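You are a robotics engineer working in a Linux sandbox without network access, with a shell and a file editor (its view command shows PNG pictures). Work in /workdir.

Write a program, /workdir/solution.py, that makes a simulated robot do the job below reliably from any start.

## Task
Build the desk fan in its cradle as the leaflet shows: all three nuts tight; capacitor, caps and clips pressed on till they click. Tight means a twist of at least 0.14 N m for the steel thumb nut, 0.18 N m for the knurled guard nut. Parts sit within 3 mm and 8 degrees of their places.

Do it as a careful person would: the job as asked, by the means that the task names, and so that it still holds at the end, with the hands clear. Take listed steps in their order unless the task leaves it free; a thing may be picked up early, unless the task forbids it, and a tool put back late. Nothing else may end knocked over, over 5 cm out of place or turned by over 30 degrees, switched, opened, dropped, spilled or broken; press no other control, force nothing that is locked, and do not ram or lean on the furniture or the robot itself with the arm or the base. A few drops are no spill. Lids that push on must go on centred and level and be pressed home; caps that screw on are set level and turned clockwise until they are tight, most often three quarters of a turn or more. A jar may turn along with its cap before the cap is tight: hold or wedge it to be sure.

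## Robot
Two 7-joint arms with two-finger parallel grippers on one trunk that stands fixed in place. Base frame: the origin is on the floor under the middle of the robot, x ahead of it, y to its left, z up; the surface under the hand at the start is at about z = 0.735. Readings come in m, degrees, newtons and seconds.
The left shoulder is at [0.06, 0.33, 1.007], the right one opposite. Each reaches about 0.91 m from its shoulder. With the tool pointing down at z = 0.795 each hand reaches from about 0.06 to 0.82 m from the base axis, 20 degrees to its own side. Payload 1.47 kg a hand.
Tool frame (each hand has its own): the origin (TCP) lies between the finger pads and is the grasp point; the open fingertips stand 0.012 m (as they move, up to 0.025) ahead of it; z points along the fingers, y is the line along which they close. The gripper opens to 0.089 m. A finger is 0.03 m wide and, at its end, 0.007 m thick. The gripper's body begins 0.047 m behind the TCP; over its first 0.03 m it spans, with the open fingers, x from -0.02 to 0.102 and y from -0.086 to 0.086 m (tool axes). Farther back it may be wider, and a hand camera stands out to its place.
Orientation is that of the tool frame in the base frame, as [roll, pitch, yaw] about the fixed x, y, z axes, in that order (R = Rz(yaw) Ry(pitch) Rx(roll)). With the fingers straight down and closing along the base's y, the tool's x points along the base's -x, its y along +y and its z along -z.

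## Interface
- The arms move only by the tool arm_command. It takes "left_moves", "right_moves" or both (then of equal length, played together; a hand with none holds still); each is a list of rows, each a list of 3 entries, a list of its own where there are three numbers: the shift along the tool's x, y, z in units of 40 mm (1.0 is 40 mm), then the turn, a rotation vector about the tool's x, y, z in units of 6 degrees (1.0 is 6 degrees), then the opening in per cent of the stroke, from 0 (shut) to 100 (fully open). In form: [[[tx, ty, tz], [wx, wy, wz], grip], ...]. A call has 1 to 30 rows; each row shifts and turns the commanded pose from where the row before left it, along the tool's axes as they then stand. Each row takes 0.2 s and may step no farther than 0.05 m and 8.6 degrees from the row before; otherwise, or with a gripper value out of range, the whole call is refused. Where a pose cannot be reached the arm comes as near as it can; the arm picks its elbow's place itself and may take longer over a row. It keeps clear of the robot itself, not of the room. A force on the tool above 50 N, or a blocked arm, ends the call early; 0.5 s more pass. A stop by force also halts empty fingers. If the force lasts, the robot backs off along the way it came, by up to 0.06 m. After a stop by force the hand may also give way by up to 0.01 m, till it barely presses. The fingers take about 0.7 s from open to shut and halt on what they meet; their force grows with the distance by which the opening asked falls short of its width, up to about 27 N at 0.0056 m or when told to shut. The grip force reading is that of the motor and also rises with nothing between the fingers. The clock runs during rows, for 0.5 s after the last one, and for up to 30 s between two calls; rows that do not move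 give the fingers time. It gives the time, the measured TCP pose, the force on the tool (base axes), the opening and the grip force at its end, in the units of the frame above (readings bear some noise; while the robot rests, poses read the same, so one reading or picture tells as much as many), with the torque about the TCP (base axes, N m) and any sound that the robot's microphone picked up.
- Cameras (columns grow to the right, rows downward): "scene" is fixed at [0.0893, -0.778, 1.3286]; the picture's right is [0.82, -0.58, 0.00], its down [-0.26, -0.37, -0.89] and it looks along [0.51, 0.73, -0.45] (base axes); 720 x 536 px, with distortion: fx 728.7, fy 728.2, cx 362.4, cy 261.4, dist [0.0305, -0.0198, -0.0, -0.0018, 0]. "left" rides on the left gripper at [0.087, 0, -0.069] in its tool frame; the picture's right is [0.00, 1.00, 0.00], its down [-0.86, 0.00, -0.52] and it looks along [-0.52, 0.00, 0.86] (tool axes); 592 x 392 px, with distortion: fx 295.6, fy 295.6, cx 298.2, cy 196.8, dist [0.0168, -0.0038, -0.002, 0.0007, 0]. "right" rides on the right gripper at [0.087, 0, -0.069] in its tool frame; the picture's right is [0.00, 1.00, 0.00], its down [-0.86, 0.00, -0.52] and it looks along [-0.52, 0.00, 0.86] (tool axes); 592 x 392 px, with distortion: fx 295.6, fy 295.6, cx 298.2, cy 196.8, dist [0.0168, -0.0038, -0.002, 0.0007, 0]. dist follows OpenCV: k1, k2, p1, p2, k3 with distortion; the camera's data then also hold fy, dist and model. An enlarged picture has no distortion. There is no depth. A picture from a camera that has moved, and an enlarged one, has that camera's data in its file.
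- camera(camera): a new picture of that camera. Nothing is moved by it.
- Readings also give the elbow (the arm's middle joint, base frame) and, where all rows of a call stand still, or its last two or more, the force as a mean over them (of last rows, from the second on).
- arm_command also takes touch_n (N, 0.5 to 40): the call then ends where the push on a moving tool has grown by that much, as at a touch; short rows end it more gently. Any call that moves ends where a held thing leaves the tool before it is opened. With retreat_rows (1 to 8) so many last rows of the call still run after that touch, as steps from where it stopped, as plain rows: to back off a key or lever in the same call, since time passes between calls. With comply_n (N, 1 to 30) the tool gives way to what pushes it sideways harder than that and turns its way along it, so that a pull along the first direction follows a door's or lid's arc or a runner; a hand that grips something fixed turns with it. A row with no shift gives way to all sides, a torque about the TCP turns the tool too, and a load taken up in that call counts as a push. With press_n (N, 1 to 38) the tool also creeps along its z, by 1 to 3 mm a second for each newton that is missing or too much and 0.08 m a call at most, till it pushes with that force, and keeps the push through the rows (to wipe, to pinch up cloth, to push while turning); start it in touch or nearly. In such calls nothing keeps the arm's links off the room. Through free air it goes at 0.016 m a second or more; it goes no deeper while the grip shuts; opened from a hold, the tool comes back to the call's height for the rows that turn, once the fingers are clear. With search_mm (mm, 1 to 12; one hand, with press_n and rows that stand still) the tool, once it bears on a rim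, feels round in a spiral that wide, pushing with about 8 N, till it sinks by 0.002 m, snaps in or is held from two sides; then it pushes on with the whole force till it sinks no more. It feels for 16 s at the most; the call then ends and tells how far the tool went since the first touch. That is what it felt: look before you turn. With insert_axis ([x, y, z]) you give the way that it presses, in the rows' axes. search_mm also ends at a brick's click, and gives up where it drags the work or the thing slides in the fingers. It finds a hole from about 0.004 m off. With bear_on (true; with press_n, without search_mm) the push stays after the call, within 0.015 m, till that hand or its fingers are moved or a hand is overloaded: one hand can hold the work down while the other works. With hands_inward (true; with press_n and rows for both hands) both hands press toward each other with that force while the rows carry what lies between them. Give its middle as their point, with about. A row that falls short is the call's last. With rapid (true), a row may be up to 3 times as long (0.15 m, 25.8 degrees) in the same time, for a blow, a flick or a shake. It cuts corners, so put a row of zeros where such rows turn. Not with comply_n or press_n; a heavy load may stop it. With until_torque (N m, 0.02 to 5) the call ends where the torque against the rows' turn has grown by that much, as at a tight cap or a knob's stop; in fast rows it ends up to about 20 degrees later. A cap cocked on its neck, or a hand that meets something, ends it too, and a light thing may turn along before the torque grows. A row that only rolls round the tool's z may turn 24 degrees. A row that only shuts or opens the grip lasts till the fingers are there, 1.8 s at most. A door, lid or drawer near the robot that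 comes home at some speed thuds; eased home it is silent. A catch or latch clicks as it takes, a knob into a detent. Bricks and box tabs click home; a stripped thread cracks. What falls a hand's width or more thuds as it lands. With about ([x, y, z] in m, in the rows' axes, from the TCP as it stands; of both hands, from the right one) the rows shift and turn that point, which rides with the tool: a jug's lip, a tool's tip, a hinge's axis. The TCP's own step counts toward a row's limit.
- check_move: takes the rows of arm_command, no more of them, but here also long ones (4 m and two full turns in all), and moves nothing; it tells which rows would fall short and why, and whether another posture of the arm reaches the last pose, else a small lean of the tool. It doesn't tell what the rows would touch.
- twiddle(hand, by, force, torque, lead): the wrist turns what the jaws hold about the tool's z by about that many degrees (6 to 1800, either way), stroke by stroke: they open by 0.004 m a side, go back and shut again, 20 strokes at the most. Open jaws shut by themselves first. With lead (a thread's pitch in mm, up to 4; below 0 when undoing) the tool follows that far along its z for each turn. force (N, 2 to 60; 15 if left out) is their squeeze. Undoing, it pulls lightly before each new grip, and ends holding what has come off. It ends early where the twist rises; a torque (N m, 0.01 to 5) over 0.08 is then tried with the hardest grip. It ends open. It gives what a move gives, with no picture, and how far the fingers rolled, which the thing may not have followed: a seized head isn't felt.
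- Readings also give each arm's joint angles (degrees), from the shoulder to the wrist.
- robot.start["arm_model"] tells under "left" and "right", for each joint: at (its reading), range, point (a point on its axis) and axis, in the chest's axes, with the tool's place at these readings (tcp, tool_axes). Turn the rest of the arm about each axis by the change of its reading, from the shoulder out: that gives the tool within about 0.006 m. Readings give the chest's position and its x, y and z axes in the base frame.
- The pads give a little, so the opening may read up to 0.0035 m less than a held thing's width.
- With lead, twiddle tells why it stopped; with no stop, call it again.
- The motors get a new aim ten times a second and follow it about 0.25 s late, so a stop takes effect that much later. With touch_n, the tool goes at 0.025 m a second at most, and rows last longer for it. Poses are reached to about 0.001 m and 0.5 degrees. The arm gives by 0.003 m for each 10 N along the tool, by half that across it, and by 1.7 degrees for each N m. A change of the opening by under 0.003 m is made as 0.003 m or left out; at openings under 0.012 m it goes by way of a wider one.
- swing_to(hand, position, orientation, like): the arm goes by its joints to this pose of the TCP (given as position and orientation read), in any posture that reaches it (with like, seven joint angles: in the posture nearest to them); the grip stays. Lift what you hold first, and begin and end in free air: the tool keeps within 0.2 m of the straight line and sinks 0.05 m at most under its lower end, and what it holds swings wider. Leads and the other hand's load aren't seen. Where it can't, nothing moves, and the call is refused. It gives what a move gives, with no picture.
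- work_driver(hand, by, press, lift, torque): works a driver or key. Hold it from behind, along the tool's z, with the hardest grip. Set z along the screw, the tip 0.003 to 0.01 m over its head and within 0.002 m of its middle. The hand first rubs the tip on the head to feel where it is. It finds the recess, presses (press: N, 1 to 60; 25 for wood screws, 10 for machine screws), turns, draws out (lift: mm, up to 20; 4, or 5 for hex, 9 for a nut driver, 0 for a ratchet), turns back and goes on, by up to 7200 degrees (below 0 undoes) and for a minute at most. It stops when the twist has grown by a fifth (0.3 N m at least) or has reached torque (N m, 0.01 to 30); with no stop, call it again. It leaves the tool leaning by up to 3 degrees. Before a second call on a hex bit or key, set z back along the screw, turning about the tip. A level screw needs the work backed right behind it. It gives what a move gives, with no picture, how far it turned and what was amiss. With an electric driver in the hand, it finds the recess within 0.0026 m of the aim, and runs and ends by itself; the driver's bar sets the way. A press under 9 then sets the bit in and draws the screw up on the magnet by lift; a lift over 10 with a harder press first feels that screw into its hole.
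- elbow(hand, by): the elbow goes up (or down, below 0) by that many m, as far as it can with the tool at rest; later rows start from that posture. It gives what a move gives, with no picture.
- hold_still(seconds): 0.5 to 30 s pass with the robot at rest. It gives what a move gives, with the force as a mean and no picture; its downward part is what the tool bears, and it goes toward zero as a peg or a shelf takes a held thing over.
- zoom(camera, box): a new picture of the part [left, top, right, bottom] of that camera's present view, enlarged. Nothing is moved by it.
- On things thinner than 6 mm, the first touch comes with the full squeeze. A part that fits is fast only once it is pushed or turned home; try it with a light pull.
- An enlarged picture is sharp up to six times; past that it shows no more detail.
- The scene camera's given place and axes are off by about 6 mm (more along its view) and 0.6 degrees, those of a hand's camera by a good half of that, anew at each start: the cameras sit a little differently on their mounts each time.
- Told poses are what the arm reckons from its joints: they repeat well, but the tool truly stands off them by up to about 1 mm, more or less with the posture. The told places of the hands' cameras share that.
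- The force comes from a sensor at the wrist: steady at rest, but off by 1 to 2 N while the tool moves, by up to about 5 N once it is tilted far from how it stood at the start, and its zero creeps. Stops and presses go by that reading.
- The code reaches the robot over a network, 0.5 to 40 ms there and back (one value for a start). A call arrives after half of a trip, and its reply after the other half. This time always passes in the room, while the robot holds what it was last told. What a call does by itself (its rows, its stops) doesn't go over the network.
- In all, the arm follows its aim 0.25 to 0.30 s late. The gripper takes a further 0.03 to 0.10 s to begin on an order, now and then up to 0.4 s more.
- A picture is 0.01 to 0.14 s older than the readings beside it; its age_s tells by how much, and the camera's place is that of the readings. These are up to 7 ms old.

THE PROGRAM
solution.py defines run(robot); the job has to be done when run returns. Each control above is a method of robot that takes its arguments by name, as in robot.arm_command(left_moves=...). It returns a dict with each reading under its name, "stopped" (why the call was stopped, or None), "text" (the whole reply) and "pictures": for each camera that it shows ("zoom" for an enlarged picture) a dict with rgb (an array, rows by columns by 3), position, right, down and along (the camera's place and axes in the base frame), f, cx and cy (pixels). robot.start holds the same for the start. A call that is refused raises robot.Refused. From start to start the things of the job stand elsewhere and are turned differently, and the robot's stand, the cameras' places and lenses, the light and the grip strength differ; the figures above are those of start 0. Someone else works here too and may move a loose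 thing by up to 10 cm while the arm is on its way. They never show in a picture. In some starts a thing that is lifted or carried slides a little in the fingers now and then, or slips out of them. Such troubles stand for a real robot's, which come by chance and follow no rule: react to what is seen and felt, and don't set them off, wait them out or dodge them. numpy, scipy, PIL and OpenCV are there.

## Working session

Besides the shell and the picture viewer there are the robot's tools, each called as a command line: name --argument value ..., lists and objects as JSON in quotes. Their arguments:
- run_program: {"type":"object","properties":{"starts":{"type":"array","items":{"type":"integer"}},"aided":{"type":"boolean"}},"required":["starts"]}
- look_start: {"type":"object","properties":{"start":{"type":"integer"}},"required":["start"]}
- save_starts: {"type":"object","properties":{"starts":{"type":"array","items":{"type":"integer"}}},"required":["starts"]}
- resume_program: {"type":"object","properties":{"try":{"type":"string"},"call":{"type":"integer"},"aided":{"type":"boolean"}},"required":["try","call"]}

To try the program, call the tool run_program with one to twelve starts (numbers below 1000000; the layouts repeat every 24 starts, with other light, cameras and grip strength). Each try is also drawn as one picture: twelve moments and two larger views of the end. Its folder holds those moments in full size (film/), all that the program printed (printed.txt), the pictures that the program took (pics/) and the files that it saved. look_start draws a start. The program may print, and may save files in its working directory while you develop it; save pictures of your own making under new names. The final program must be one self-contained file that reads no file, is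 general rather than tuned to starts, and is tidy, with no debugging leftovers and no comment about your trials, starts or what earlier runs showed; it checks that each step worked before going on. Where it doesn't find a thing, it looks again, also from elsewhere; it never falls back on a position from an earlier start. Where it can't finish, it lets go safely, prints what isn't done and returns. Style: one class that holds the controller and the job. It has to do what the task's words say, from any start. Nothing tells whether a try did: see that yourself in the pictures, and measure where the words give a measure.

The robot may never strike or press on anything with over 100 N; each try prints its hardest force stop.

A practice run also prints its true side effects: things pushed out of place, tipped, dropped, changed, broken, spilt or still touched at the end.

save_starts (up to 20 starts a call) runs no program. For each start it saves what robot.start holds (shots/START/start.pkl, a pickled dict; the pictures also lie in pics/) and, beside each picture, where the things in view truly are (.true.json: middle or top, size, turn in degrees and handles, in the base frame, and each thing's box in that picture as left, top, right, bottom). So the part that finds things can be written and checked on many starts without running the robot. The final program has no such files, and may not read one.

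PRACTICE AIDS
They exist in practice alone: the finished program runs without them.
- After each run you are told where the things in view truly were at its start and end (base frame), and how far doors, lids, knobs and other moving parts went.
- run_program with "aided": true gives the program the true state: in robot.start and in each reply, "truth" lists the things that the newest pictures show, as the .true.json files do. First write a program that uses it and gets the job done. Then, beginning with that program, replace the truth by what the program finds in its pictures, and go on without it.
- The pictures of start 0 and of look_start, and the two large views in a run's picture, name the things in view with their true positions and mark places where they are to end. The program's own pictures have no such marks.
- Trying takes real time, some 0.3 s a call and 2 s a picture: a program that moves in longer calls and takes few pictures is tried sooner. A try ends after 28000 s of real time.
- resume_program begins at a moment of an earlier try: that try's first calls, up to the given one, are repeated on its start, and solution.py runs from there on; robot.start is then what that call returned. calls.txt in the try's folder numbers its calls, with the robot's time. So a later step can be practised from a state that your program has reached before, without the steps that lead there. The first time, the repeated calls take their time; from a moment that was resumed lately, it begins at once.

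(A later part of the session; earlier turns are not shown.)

```bash
cd /workdir && ls . src dev runs
```

```text
.:
dev
leaflet.png
pics
runs
shots
solution.py
src
start0

dev:
base.py
cradle1.pkl
fit_cradle.py
fit_cradle2.py
fit_parts.py
mont.py
off.py
t_arm.py
t_survey.py

runs:
003_start3
004_start0
005_start0
006_start1
007_start0
008_start10
008_start11
008_start16
008_start23
008_start4
008_start5
008_start7
008_start8

src:
a_head.py
b_shape.py
c_hand.py
f_control.py
```

```bash
cd /workdir && for f in src/*.py; do echo "#### $f"; cat $f; done
```

```text
#### src/a_head.py
"""Builds the desk fan in its cradle with two arms and their hand cameras.

Every part is found by colour, measured by fitting the edges of a small solid model to
enlarged pictures, measured again in the fingers, and set on its seat by feel.
Shapes are written in mm; everything else is in m, degrees and N.
"""
import cv2
import numpy as np
from scipy.spatial.transform import Rotation

MM = 0.001
UP = np.array([0.0, 0.0, 1.0])


# ---------------------------------------------------------------- frames

def frame(position=(0, 0, 0), axes=np.eye(3)):
    """A 4 x 4 pose."""
    pose = np.eye(4)
    pose[:3, :3], pose[:3, 3] = axes, position
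    return pose


def turn(vector):
    """The matrix of a rotation vector in degrees."""
    return Rotation.from_rotvec(vector, degrees=True).as_matrix()


def rotation_vector(axes):
    return Rotation.from_matrix(axes[:3, :3]).as_rotvec(degrees=True)


def upright(position, yaw=0.0):
    return frame(position, turn(yaw * UP))


def inverse(pose):
    return frame(-pose[:3, 3] @ pose[:3, :3], pose[:3, :3].T)


def apply(pose, points):
    return np.asarray(points, float) @ pose[:3, :3].T + pose[:3, 3]


def shifted(pose, by):
    return frame(pose[:3, 3] + by, pose[:3, :3])


def wrap(angle, period=360.0):
    return (angle + period / 2) % period - period / 2


def bearing(vector):
    return np.degrees(np.arctan2(vector[1], vector[0]))


def heading(angle):
    return turn(angle * UP)[:, 0]


def lean(axis, towards=UP):
    """The shortest rotation vector that takes `towards` to `axis`."""
    normal = np.cross(towards, axis)
    size = np.linalg.norm(normal)
    if size < 1e-9:
        return np.zeros(3) if axis @ towards > 0 else np.array([180.0, 0, 0])
    return normal / size * np.degrees(np.arctan2(size, axis @ towards))


def slant(pose):
    """The angle between a pose's z axis and the vertical."""
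    return np.degrees(np.arccos(np.clip(pose[2, 2], -1, 1)))


#### src/b_shape.py
# ---------------------------------------------------------------- solid models

def lathe(profile, bore=0.0, bevel=0.0, at=(0, 0)):
    """A turned piece from its (radius, height) outline, with a bore bevelled at both ends."""
    low, high = profile[0][1], profile[-1][1]
    circles = list(profile)
    if bore:
        circles += [(bore, high - bevel), (bore, low + bevel)]
        circles += [(bore + bevel, high), (bore + bevel, low)] if bevel else []
    points, tangents, walls, tubes = [], [], [], []
    for radius, z in circles:
        angle = np.linspace(0, 2 * np.pi, int(24 + 2.13 * radius), endpoint=False)
        cos, sin = np.cos(angle), np.sin(angle)
        points.append(np.c_[at[0] + radius * cos, at[1] + radius * sin, z + 0 * angle])
        tangents.append(np.c_[-sin, cos, 0 * angle])
    for (r0, z0), (r1, z1) in zip(profile, profile[1:]):
        if z1 > z0:
            tubes.append((*at, bore, min(r0, r1), z0, z1))
        if z1 - z0 > 2.9 and r0 == r1:
            count = int(3.3 + (z1 - z0) / 2.53)
            walls += [(*at, r0, z) for z in np.linspace(z0, z1, count + 2)[1:-1]]
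    return dict(points=np.vstack(points), tangents=np.vstack(tangents), walls=walls, tubes=tubes)


def wire(corners):
    """A closed line of edges that hides nothing."""
    corners = np.array(corners, float)
    return lines(zip(corners, np.roll(corners, -1, 0)))


def lines(ends):
    points, tangents = [], []
    for start, end in ends:
        step = np.subtract(end, start)
        count = int(2.1 + np.linalg.norm(step) / 2.53)
        points.append(start + np.outer((np.arange(count) + 0.5) / count, step))
        tangents.append(np.tile(step / np.linalg.norm(step), (count, 1)))
    return dict(points=np.vstack(points), tangents=np.vstack(tangents))


def rectangle(x0, x1, y0, y1, z):
    return [(x0, y0, z), (x1, y0, z), (x1, y1, z), (x0, y1, z)]


def block(x0, x1, y0, y1, z0, z1):
    low, high = (rectangle(x0, x1, y0, y1, z) for z in (z0, z1))
    ends = [(ring[k], ring[k - 1]) for ring in (low, high) for k in range(4)]
    return dict(lines(ends + list(zip(low, high))), boxes=[(x0, y0, z0, x1, y1, z1)])


def solid(*pieces):
    """Joins pieces into one shape in m, without the edges that lie buried in another piece."""
    shape = {}
    for key, width in (("points", 3), ("tangents", 3), ("walls", 4), ("tubes", 6), ("boxes", 6)):
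        rows = np.vstack([np.reshape(piece.get(key, []), (-1, width)) for piece in pieces])
        shape[key] = rows if key == "tangents" else rows * MM
    keep = []
    for piece in pieces:
        height = piece["points"][:, 2]
        points = piece["points"] + np.outer(np.sign((height.min() + height.max()) / 2 - height), 0.05 * UP)
        buried = np.zeros(len(points), bool)
        for other in pieces:
            if other is piece:
                continue
            for x, y, bore, radius, z0, z1 in other.get("tubes", []):
                out = np.hypot(points[:, 0] - x, points[:, 1] - y)
                buried |= (out > bore + 0.1) & (out < radius - 0.1) & (points[:, 2] > z0) & (points[:, 2] < z1)
            for box in other.get("boxes", []):
                buried |= np.all((points > box[:3]) & (points < box[3:]), axis=1)
        keep.append(~buried)
    keep = np.concatenate(keep)
    shape["points"], shape["tangents"] = shape["points"][keep], shape["tangents"][keep]
    return shape


def hidden(shape, points, eye, shrink=0.15 * MM):
    """Which points the shape hides from the eye, all in the shape's own frame."""
    ray = eye - points
    ray[np.abs(ray) < 1e-9] = 1e-9
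    covered = np.zeros(len(points), bool)
    if len(shape["tubes"]):
        x, y, bore, radius, z0, z1 = shape["tubes"].T
        cuts = [(z - points[:, 2:]) / ray[:, 2:] for z in (z0 + shrink, z1 - shrink)]
        enter, leave = np.maximum(np.minimum(*cuts), 0), np.minimum(np.maximum(*cuts), 1)
        px, py, rx, ry = points[:, :1] - x, points[:, 1:2] - y, ray[:, :1], ray[:, 1:2]
        nearest = np.clip(-(px * rx + py * ry) / (rx ** 2 + ry ** 2), enter, leave)
        near, first, last = (np.hypot(px + t * rx, py + t * ry) for t in (nearest, enter, leave))
        covered |= np.any((leave > enter) & (near < radius - shrink)
                          & (np.maximum(first, last) > bore + shrink * (bore > 0)), axis=1)
    for box in shape["boxes"]:
        cuts = (box[:3] + shrink - points) / ray, (box[3:] - shrink - points) / ray
        covered |= np.maximum(np.minimum(*cuts).max(1), 0) < np.minimum(np.maximum(*cuts).min(1), 1)
    return covered


def edges(shape, eye):
    """All edge points and their directions, with the flanks of round pieces as seen from the eye."""
    points, tangents = [shape["points"]], [shape["tangents"]]
    x, y, radius, z = shape["walls"].T
    towards = np.arctan2(eye[1] - y, eye[0] - x)
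    spread = np.arccos(np.minimum(radius / np.maximum(np.hypot(eye[0] - x, eye[1] - y), 1e-9), 1))
    for angle in (towards + spread, towards - spread):
        points.append(np.c_[x + radius * np.cos(angle), y + radius * np.sin(angle), z])
        tangents.append(np.tile(UP, (len(z), 1)))
    return np.vstack(points), np.vstack(tangents)


#### src/c_hand.py
# ---------------------------------------------------------------- arm and hand

STROKE = 0.0887
WRIST_BACK, WRIST_SIDE, ARM_LENGTH = 0.247, 0.076, 0.642
PAD = 15 * MM


def tip_reach(width):
    """How far the fingertips stand ahead of the TCP at an opening."""
    return np.interp(width / MM, [0, 11, 22, 31, 40, 51, 62, 75, 89],
                     [24.6, 25.1, 25.1, 24.8, 24.1, 22.8, 20.7, 17.2, 12.3]) * MM


def hand_boxes(width):
    """The hand as boxes (low corner, high corner) in the tool frame; the two pads come first."""
    half, tip = width / MM / 2, tip_reach(width) / MM
    finger = [(15, half, half + 7, tip - 40, tip), (9, half + 7, half + 13, tip - 45, tip - 8),
              (15, half, half + 19, -47, tip - 37), (8, half, half + 34, -60, tip - 47),
              (8, half, half + 51, -85, tip - 59)]
    boxes = [(-x, min(s * y0, s * y1), z0, x, max(s * y0, s * y1), z1)
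             for x, y0, y1, z0, z1 in finger for s in (-1, 1)]
    boxes += [(-27, -53, -90, 27, 53, -45), (-40, -53, -300, 40, 53, -90), (-57, -16, -121, -27, 16, -81),
              (74, -16, -101, 104, 16, -65), (90, -16, -101, 113, 16, -76), (27, -7, -130, 90, 7, -85)]
    return np.array(boxes) * MM


def finger_shape(width):
    """The fingers as a shape that hides things from the hand's camera."""
    return dict(tubes=[], boxes=hand_boxes(width)[:10] + np.array([-1, -0.4, -1, 1, 0.4, 0.6]) * MM)


def box_distance(boxes, points):
    """Signed distance of every point (rows) from every box (columns)."""
    out = np.maximum(boxes[:, :3] - points[:, None], points[:, None] - boxes[:, 3:])
    return np.linalg.norm(np.maximum(out, 0), axis=2) + np.minimum(out.max(2), 0)


def box_corners(boxes):
    return np.array([[box[x], box[y], box[z]] for box in boxes for x in (0, 3) for y in (1, 4) for z in (2, 5)])


def tool_axes(azimuth, tilt=0.0):
    """Fingers down with the camera towards the azimuth; a tilt above zero lowers the camera."""
    return turn(azimuth * UP) @ np.diag([1.0, -1.0, -1.0]) @ turn([0, -tilt, 0])


def attitude(tool):
    """A tool's lean from straight down and its azimuth with that lean taken out."""
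    swing = lean(tool[:3, 2], -UP)
    return swing, bearing(turn(-swing) @ tool[:3, 0])


def wrist_line(shoulder, tool):
    return tool[:3, 3] - WRIST_BACK * tool[:3, 2] - shoulder


def stretch(shoulder, tool):
    """How long upper arm and forearm have to be together for a tool pose."""
    line = wrist_line(shoulder, tool)
    along = line @ tool[:3, 2]
    return np.hypot(along, np.linalg.norm(line - along * tool[:3, 2]) - WRIST_SIDE)


def wrist_turn(shoulder, tool):
    """About how far the last joint stands from the middle of its range."""
    return wrap(attitude(tool)[1] - bearing(wrist_line(shoulder, tool)))


def chain(model, angles):
    """Tool pose, joint points and joint axes in the chest frame."""
    pose, points, axes = np.eye(4), [], []
    for point, axis, angle in zip(np.array(model["point"]), np.array(model["axis"]), angles - model["at"]):
        points.append(apply(pose, point))
        axes.append(pose[:3, :3] @ axis)
        spin = cv2.Rodrigues(np.radians(angle) * axis / np.linalg.norm(axis))[0]
        pose = pose @ frame(point - spin @ point, spin)
    return pose @ frame(model["tcp"], np.transpose(model["tool_axes"])), np.array(points), np.array(axes)


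def solve_arm(model, goal):
    """Joint angles with the elbow up for a tool pose in the chest frame, or None."""
    shoulder, sense = np.array(model["point"][0]), np.sign(model["axis"][0][2])
    angles = np.array([sense * bearing(wrist_line(shoulder, goal)), 20, 0, 105, 0, 55,
                       -sense * wrist_turn(shoulder, goal)])
    free = [0, 1, 3, 4, 5, 6]
    for _ in range(50):
        pose, points, axes = chain(model, angles)
        error = np.r_[goal[:3, 3] - pose[:3, 3], 0.3 * np.radians(rotation_vector(goal @ inverse(pose)))]
        if np.linalg.norm(error) < 0.5 * MM:
            low, high = np.transpose(model["range"])
            return angles if np.all((angles > low + 8) & (angles < high - 8)) else None
        jacobian = np.c_[np.cross(axes, pose[:3, 3] - points), 0.3 * axes].T[:, free]
        step = np.degrees(jacobian.T @ np.linalg.solve(jacobian @ jacobian.T + 1e-4 * np.eye(6), error))
        angles[free] += step * min(1, 15 / np.abs(step).max())
    return None


#### src/f_control.py
HANDS = ("left", "right")
TABLE = 0.735
CAMERA_PLACE = np.array([0.087, 0.0, -0.069])
CAMERA_SIGHT = np.array([-0.516, 0.0, 0.8566])


class FanBuilder:
    """The controller of both arms, what it knows of the bench, and the job."""

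    def __init__(self, robot):
        self.robot, self.reading = robot, robot.start
        self.models = robot.start["arm_model"]
        self.chest = frame(robot.start["chest position"], np.transpose(robot.start["chest axes"]))
        self.shoulder = {hand: apply(self.chest, self.models[hand]["point"][0]) for hand in HANDS}
        self.aim = {hand: self.tool(hand) for hand in HANDS}
        self.opening = dict.fromkeys(HANDS, STROKE)
        self.lens = {hand: robot.start["pictures"][hand] for hand in HANDS}
        self.mount = {hand: np.eye(4) for hand in HANDS}
        self.table = TABLE

    # ------------------------------------------------------------ moving

    def tool(self, hand):
        axes = Rotation.from_euler("xyz", self.reading[hand + "_orientation"], degrees=True).as_matrix()
        return frame(self.reading[hand + "_position"], axes)

    def width(self, hand):
        return self.reading[hand + "_width"]

    def force(self, hand):
        return np.array(self.reading.get(hand + "_mean force", self.reading[hand + "_contact_force"]))

    def posture(self, hand, tool):
        if stretch(self.shoulder[hand], tool) > ARM_LENGTH:
            return None
        return solve_arm(self.models[hand], inverse(self.chest) @ tool)

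    def rows(self, hand, poses):
        steps = [inverse(a) @ b for a, b in zip([self.aim[hand]] + poses, poses)]
        grip = float(np.clip(100 * self.opening[hand] / STROKE, 0, 100))
        return [[(step[:3, 3] / 0.04).tolist(), (rotation_vector(step) / 6).tolist(), grip] for step in steps]

    def play(self, hand, poses, **options):
        """Moves through the poses, a row each; returns why it stopped early, or None."""
        while poses:
            batch, poses = poses[:30], poses[30:]
            self.reading = self.robot.arm_command(**{hand + "_moves": self.rows(hand, batch)}, **options)
            before, here, stopped = self.aim[hand], self.tool(hand), self.reading["stopped"]
            self.aim[hand] = batch[-1]
            if stopped or "press_n" in options:
                way = batch[-1][:3, 3] - before[:3, 3] + 1e-6 * before[:3, 2]
                self.aim[hand] = shifted(before, way * (way @ (here - before)[:3, 3]) / (way @ way))
            miss = inverse(self.aim[hand]) @ here
            if np.linalg.norm(miss[:3, 3]) > 5 * MM or np.linalg.norm(rotation_vector(miss)) > 3:
                self.aim[hand] = here
            if stopped:
                return stopped
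        return None

    def line(self, hand, start, goal, step=0.04, angle=7.0):
        """Poses along a straight line on which the last joint stays within its range."""
        shoulder = self.shoulder[hand]
        (swing0, azimuth0), (swing1, _) = attitude(start), attitude(goal)
        spin = (wrist_turn(shoulder, goal) - wrist_turn(shoulder, start)
                + wrap(bearing(wrist_line(shoulder, goal)) - bearing(wrist_line(shoulder, start))))
        if abs(wrap(spin)) < 12:
            spin = wrap(spin)
        way = goal[:3, 3] - start[:3, 3]
        count = int(max(np.linalg.norm(way) / step, (abs(spin) + np.linalg.norm(swing1 - swing0)) / angle)) + 1
        return [frame(start[:3, 3] + t * way, turn(swing0 + t * (swing1 - swing0)) @ tool_axes(azimuth0 + t * spin))
                for t in np.arange(1, count + 1) / count]

    def move(self, hand, goal, step=0.04, rest=0, **options):
        return self.play(hand, self.line(hand, self.aim[hand], goal, step) + [goal] * rest, **options)

    def set_opening(self, hand, opening):
        self.opening[hand] = min(opening, STROKE)
        self.play(hand, [self.aim[hand]])

    def swing(self, hand, goal):
        """Goes by the joints into the elbow-up posture for a pose; tells whether it could."""
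        angles = self.posture(hand, goal)
        if angles is None:
            return False
        try:
            self.reading = self.robot.swing_to(
                hand=hand, position=goal[:3, 3].tolist(), like=angles.tolist(),
                orientation=Rotation.from_matrix(goal[:3, :3]).as_euler("xyz", degrees=True).tolist())
        except self.robot.Refused:
            return False
        arrived = np.linalg.norm((self.tool(hand) - goal)[:3, 3]) < 5 * MM and not self.reading["stopped"]
        self.aim[hand] = goal if arrived else self.tool(hand)
        return arrived
```

```bash
cd /workdir && cat solution.py | tail -60; cat dev/off.py; cat dev/mont.py; cat dev/base.py
```

```text
                way = batch[-1][:3, 3] - before[:3, 3] + 1e-6 * before[:3, 2]
                self.aim[hand] = shifted(before, way * (way @ (here - before)[:3, 3]) / (way @ way))
            miss = inverse(self.aim[hand]) @ here
            if np.linalg.norm(miss[:3, 3]) > 5 * MM or np.linalg.norm(rotation_vector(miss)) > 3:
                self.aim[hand] = here
            if stopped:
                return stopped
        return None

    def line(self, hand, start, goal, step=0.04, angle=7.0):
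        """Poses along a straight line on which the last joint stays within its range."""
        shoulder = self.shoulder[hand]
        (swing0, azimuth0), (swing1, _) = attitude(start), attitude(goal)
        spin = (wrist_turn(shoulder, goal) - wrist_turn(shoulder, start)
                + wrap(bearing(wrist_line(shoulder, goal)) - bearing(wrist_line(shoulder, start))))
        if abs(wrap(spin)) < 12:
            spin = wrap(spin)
        way = goal[:3, 3] - start[:3, 3]
        count = int(max(np.linalg.norm(way) / step, (abs(spin) + np.linalg.norm(swing1 - swing0)) / angle)) + 1
        return [frame(start[:3, 3] + t * way, turn(swing0 + t * (swing1 - swing0)) @ tool_axes(azimuth0 + t * spin))
                for t in np.arange(1, count + 1) / count]

    def move(self, hand, goal, step=0.04, rest=0, **options):
        return self.play(hand, self.line(hand, self.aim[hand], goal, step) + [goal] * rest, **options)

    def set_opening(self, hand, opening):
        self.opening[hand] = min(opening, STROKE)
        self.play(hand, [self.aim[hand]])

    def swing(self, hand, goal):
        """Goes by the joints into the elbow-up posture for a pose; tells whether it could."""
        angles = self.posture(hand, goal)
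        if angles is None:
            return False
        try:
            self.reading = self.robot.swing_to(
                hand=hand, position=goal[:3, 3].tolist(), like=angles.tolist(),
                orientation=Rotation.from_matrix(goal[:3, :3]).as_euler("xyz", degrees=True).tolist())
        except self.robot.Refused:
            return False
        arrived = np.linalg.norm((self.tool(hand) - goal)[:3, 3]) < 5 * MM and not self.reading["stopped"]
        self.aim[hand] = goal if arrived else self.tool(hand)
        return arrived

import pickle
def run(robot):
    b=FanBuilder(robot); out=[]
    def park(h):
        s=1 if h=='left' else -1
        b.swing(h,frame([0.33,s*0.40,1.06],tool_axes(0)))
    for h in HANDS: park(h)
    for h in HANDS:
        s=1 if h=='left' else -1
        for x,y in [(0.36,0.24),(0.56,0.3),(0.74,0.27)]+([(0.52,0.0)] if s>0 else [(0.72,-0.02)]):
            R=tool_axes(0,-20); T=frame(np.array([x,s*y,1.135])-R@CAMERA_PLACE,R)
            if not b.swing(h,T): print('no',x,y); continue
            for box in ([30,0,330,250],[262,0,562,250]):
                p=robot.zoom(camera=h,box=box)['pictures']['zoom']; p['hand']=h; p['tool']=b.tool(h); out.append(p)
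        park(h)
    pickle.dump(out,open('survey.pkl','wb'))
import sys,glob,pickle,json
for f in ['a_head','b_shape']: exec(open(f'/workdir/src/{f}.py').read())
from scipy.optimize import least_squares
np.set_printoptions(precision=2,suppress=True,linewidth=170)
def load(f):
    d=pickle.load(open(f[:-4]+'.pkl','rb')); d['bgr']=cv2.imread(f[:-4]+'.png')
    d['told']=frame(d['position'],Rotation.from_matrix(np.c_[d['right'],d['down'],d['along']]).as_matrix())
    d['hand']=f[-6]; d['name']=f
    d['tone']=cv2.GaussianBlur(np.sqrt(d['bgr'].astype(np.float32)+4)*16,(0,0),1.0)
    return d
def campose(v,c): return v['told']@frame(np.array(c[:3])*MM,turn(c[3:6]))
def proj(v,c,P):
    q=apply(inverse(campose(v,c)),P); s=1+(c[6]/100 if len(c)>6 else 0)
    return q[...,:2]/q[...,2:]*v['f']*s+[v['cx'],v['cy']]
def ray(v,c,uv):
    T=campose(v,c); d=T[:3,:3]@np.r_[(uv[0]-v['cx'])/v['f'],(uv[1]-v['cy'])/v['f'],1]; return T[:3,3],d/np.linalg.norm(d)
def tri(obs):
    A=0;b=0
    for o,d in obs: M=np.eye(3)-np.outer(d,d); A=A+M; b=b+M@o
    return np.linalg.solve(A,b)
def peaks(v,uv,n,K):
    t=n[:,::-1]*[1,-1]; k=np.arange(-K-2,K+3); acc=0
    for o in (-2,0,2):
        g=(uv[:,None]+k[:,None]*n[:,None]+o*t[:,None]).astype(np.float32)
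        acc=acc+cv2.remap(v['tone'],g[...,0],g[...,1],cv2.INTER_LINEAR,borderMode=cv2.BORDER_REPLICATE)/3
    g=np.linalg.norm(acc[:,2:]-acc[:,:-2],axis=2)/2
    a,b,c=g[:,:-2],g[:,1:-1],g[:,2:]
    off=np.arange(-K,K+1)+np.clip(0.5*(a-c)/np.minimum(a-2*b+c,-1e-6),-.5,.5)
    return off,np.where((b>=a)&(b>c)&(b>2),b/(b+8),0)
def dimfit(views,build,x0,sig,sched=(12,8,5,3,2,1.5),draw=None):
    """build(x dict)->(shape,pose,{hand:cam corr}); x0,sig dicts"""
    keys=[k for k in x0 if sig.get(k,sig.get('*',0))>0]; x=dict(x0); S=np.array([sig.get(k,sig.get('*')) for k in keys])
    for s in sched:
        sh,T,C=build(x); obs=[]
        for v in views:
            c=C.get(v['name'],C.get(v['hand'])); eye=apply(inverse(T),campose(v,c)[:3,3]); P,D=edges(sh,eye)
            uv=proj(v,c,apply(T,P)); t=proj(v,c,apply(T,P+D*1e-4))-uv; L=np.linalg.norm(t,axis=1)
            ok=~hidden(sh,P,eye)&(uv>8).all(1)&(uv<np.array(v['bgr'].shape[1::-1])-8).all(1)&(L>0.25*np.percentile(L,90))
            n=(t/np.maximum(L,1e-9)[:,None])[:,::-1]*[1,-1]
            off,st=peaks(v,uv[ok],n[ok],int(2.5*s)+1); w=st*np.exp(-off**2/2/s**2); j=w.argmax(1); i=np.arange(len(j))
            obs.append((ok,eye,n[ok],uv[ok]+off[i,j][:,None]*n[ok],w[i,j]))
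        def res(x):
            sh,T,C=build(x); r=[]
            for v,(ok,eye,n,tg,w) in zip(views,obs):
                P,_=edges(sh,eye)
                if len(P)!=len(ok): return None
                r.append(((proj(v,C.get(v['name'],C.get(v['hand'])),apply(T,P[ok]))-tg)*n).sum(1)*np.sqrt(w))
            return np.concatenate(r)/3
        r=res(x); J=[]
        for k in keys:
            for e in (1e-4,-1e-4):
                r2=res({**x,k:x[k]+e})
                if r2 is not None: break
            J.append((r2-r)/e if r2 is not None else 0*r)
        J=np.array(J).T; d=np.array([x[k]-x0[k] for k in keys])
        dx=-np.linalg.solve(J.T@J+np.diag(1/S**2),J.T@r+d/S**2)
        for k,e in zip(keys,dx): x[k]+=e
    w=np.concatenate([o[4] for o in obs]); print('rms px',round(3*np.sqrt((r**2).sum()/w.sum()),2),'support',round(w.mean(),2))
    if draw:
        sh,T,C=build(x)
        for i,v in enumerate(views):
            c=C.get(v['name'],C.get(v['hand'])); eye=apply(inverse(T),campose(v,c)[:3,3]); P,D=edges(sh,eye); im=v['bgr'].copy()
            for u in proj(v,c,apply(T,P[~hidden(sh,P,eye)])): cv2.circle(im,tuple(int(a*16) for a in u),16,(255,0,255),-1,cv2.LINE_AA,4)
            cv2.imwrite(f'/tmp/{draw}{i}.png',im)
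    return x
def show(x,skip=''): print(', '.join(f'{k}={v:.2f}' for k,v in x.items() if not (skip and k.startswith(skip))))
import sys,cv2,numpy as np
cols=int(sys.argv[1]); w=int(sys.argv[2]); fs=sys.argv[3:]
ims=[]
for f in fs:
    im=cv2.imread(f); im=cv2.resize(im,(w,int(im.shape[0]*w/im.shape[1])),interpolation=cv2.INTER_AREA if im.shape[1]>w else cv2.INTER_CUBIC)
    cv2.putText(im,f.split('/')[-1][:-4],(4,16),0,0.5,(255,0,255),1,cv2.LINE_AA); ims.append(im)
h=max(i.shape[0] for i in ims); rows=-(-len(ims)//cols)
O=np.zeros((rows*h,cols*w,3),np.uint8)
for k,im in enumerate(ims): O[k//cols*h:k//cols*h+im.shape[0],k%cols*w:k%cols*w+w]=im
cv2.imwrite('/tmp/m.png',O)
import numpy as np, cv2, pickle, time, os
from scipy.spatial.transform import Rotation as Rot
_log=open('log.txt','w',buffering=1)
def print(*a): _log.write(' '.join(str(x) for x in a)+'\n')
def rpy(o): return Rot.from_euler('xyz',o,degrees=True).as_matrix()
def down(az,tilt=0):
    """tool pointing down, tool x toward azimuth az; tilt>0 swings the fingers toward -x (camera looks flatter)"""
    return Rot.from_euler('z',az,degrees=True).as_matrix()@np.diag([1.,-1,-1])@Rot.from_euler('y',-tilt,degrees=True).as_matrix()
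CAMP=np.array([0.087,0,-0.069]); CAMA=np.array([-0.516,0,0.8566])
class B:
    def __init__(s,robot):
        s.r=robot; s.last=robot.start; s.g={'left':100,'right':100}; s.n=0; s.cmd={h:s.pose(h) for h in ('left','right')}
    def pose(s,h): return np.array(s.last[h+'_position']), rpy(s.last[h+'_orientation'])
    def rows(s,h,p,R,g,step=0.04,ang=8):
        p0,R0=s.cmd[h]
        w=Rot.from_matrix(R0.T@R).as_rotvec(degrees=True); d=np.array(p)-p0
        n=int(max(1,np.ceil(np.linalg.norm(d)/step),np.ceil(np.linalg.norm(w)/ang)))
        rows=[];Rk=R0
        for k in range(n):
            rows.append([(Rk.T@d/n/0.04).tolist(),(w/n/6).tolist(),g]); Rk=Rk@Rot.from_rotvec(w/n,degrees=True).as_matrix()
        return rows
    def move(s,h,p,R=None,g=None,step=0.04,ang=8,still=0,**kw):
        if R is None: R=s.cmd[h][1]
        if g is not None: s.g[h]=g
        rows=s.rows(h,p,R,s.g[h],step,ang)+[[[0,0,0],[0,0,0],s.g[h]]]*still
        while rows:
            s.last=s.r.arm_command(**{h+'_moves':rows[:30]},**kw); rows=rows[30:]
        q,Q=s.pose(h); s.cmd[h]=(q,Q) if s.last['stopped'] or np.linalg.norm(q-p)>0.004 else (np.array(p,float),R)
        print('move',h,np.round(p,4),'err mm',np.round((q-p)*1000,1),'deg',np.round(Rot.from_matrix(R.T@Q).as_rotvec(degrees=True),2),'t',s.last['clock'],'F',s.last[h+'_contact_force'],'w',s.last[h+'_width'],s.last[h+'_gripper_force'],s.last['stopped'],s.last[h+'_joint angles'])
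        return s.last
    def save(s,name,pic,h=None):
        d=dict(pic); 
        if h: d['tool']=s.pose(h); d['q']=s.last[h+'_joint angles']; d['width']=s.last[h+'_width']
        cv2.imwrite(name+'.png',pic['rgb'][:,:,::-1]); d.pop('rgb'); pickle.dump(d,open(name+'.pkl','wb'))
    def cam(s,h,name):
        r=s.r.camera(camera=h); s.save(name,r['pictures'][h],h if h!='scene' else None); return r['pictures'][h]
    def zoom(s,h,name,P,size):
        p,R=s.pose(h); c=p+R@CAMP; a=R@CAMA; ri=R[:,1]; dn=np.cross(a,ri)
        v=np.array(P)-c; z=v@a; u=298.2+295.6*(v@ri)/z; w=196.8+295.6*(v@dn)/z; hs=max(295.6*size/z/2,33)
        box=[int(max(0,u-hs*1.5)),int(max(0,w-hs)),int(min(592,u+hs*1.5)),int(min(392,w+hs))]
        r=s.r.zoom(camera=h,box=box); s.save(name,r['pictures']['zoom'],h); return r
    def lookpose(s,P,az,tilt,dist):
        R=down(az,tilt); return np.array(P)-R@CAMA*dist-R@CAMP,R
SH={'left':np.array([0.06,0.33,1.007]),'right':np.array([0.06,-0.33,1.007])}
def stretch(h,p,R):
    v=np.array(p)-0.247*R[:,2]-SH[h]; a=v@R[:,2]; r=np.linalg.norm(v-a*R[:,2])
    return np.hypot(a,r-0.076)
def radial(h,p): return np.degrees(np.arctan2(p[1]-SH[h][1],p[0]-SH[h][0]))
def wrap(a): return (a+180)%360-180
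def swing(z):
    ax=np.cross([0,0,-1.],z); n=np.linalg.norm(ax)
    return ax/n*np.arctan2(n,-z[2]) if n>1e-9 else np.zeros(3)
def split(R):
    s=swing(R[:,2]); x=Rot.from_rotvec(-s).apply(R[:,0]); return s,np.degrees(np.arctan2(x[1],x[0]))
def go(s,h,p,R,g=None,step=0.04,ang=8,still=1,**kw):
    if g is not None: s.g[h]=g
    p=np.array(p,float); p0,R0=s.cmd[h]; s0,a0=split(R0); s1,a1=split(R)
    q7=s.last[h+'_joint angles'][6]*(1 if h=='left' else -1)
    t0=q7+wrap(a0-radial(h,p0-0.247*R0[:,2])-q7); t1=wrap(a1-radial(h,p-0.247*R[:,2]))
    da=t1-t0+radial(h,p-0.247*R[:,2])-radial(h,p0-0.247*R0[:,2])
    n=int(max(1,np.ceil(np.linalg.norm(p-p0)/step),np.ceil(np.hypot(da,np.degrees(np.linalg.norm(s1-s0)))/ang*1.1)))
    rows=[];pk,Rk=p0,R0
    for k in range(1,n+1):
        t=k/n; pn=p0+(p-p0)*t; Rn=Rot.from_rotvec(s0+(s1-s0)*t).as_matrix()@down(a0+da*t)
        rows.append([(Rk.T@(pn-pk)/0.04).tolist(),(Rot.from_matrix(Rk.T@Rn).as_rotvec(degrees=True)/6).tolist(),s.g[h]]); pk,Rk=pn,Rn
    rows+=[[[0,0,0],[0,0,0],s.g[h]]]*still
    while rows:
        s.last=s.r.arm_command(**{h+'_moves':rows[:30]},**kw); rows=rows[30:]
    q,Q=s.pose(h); s.cmd[h]=(q,Q) if s.last['stopped'] or np.linalg.norm(q-p)>0.004 else (p,R)
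    print('go',h,np.round(p,3),'turn',round(t1),'str',round(stretch(h,p,R),3),'err',np.round((q-p)*1000,1),np.round(Rot.from_matrix(R.T@Q).as_rotvec(degrees=True),1),s.last['stopped'],s.last[h+'_joint angles'])
B.go=go
```

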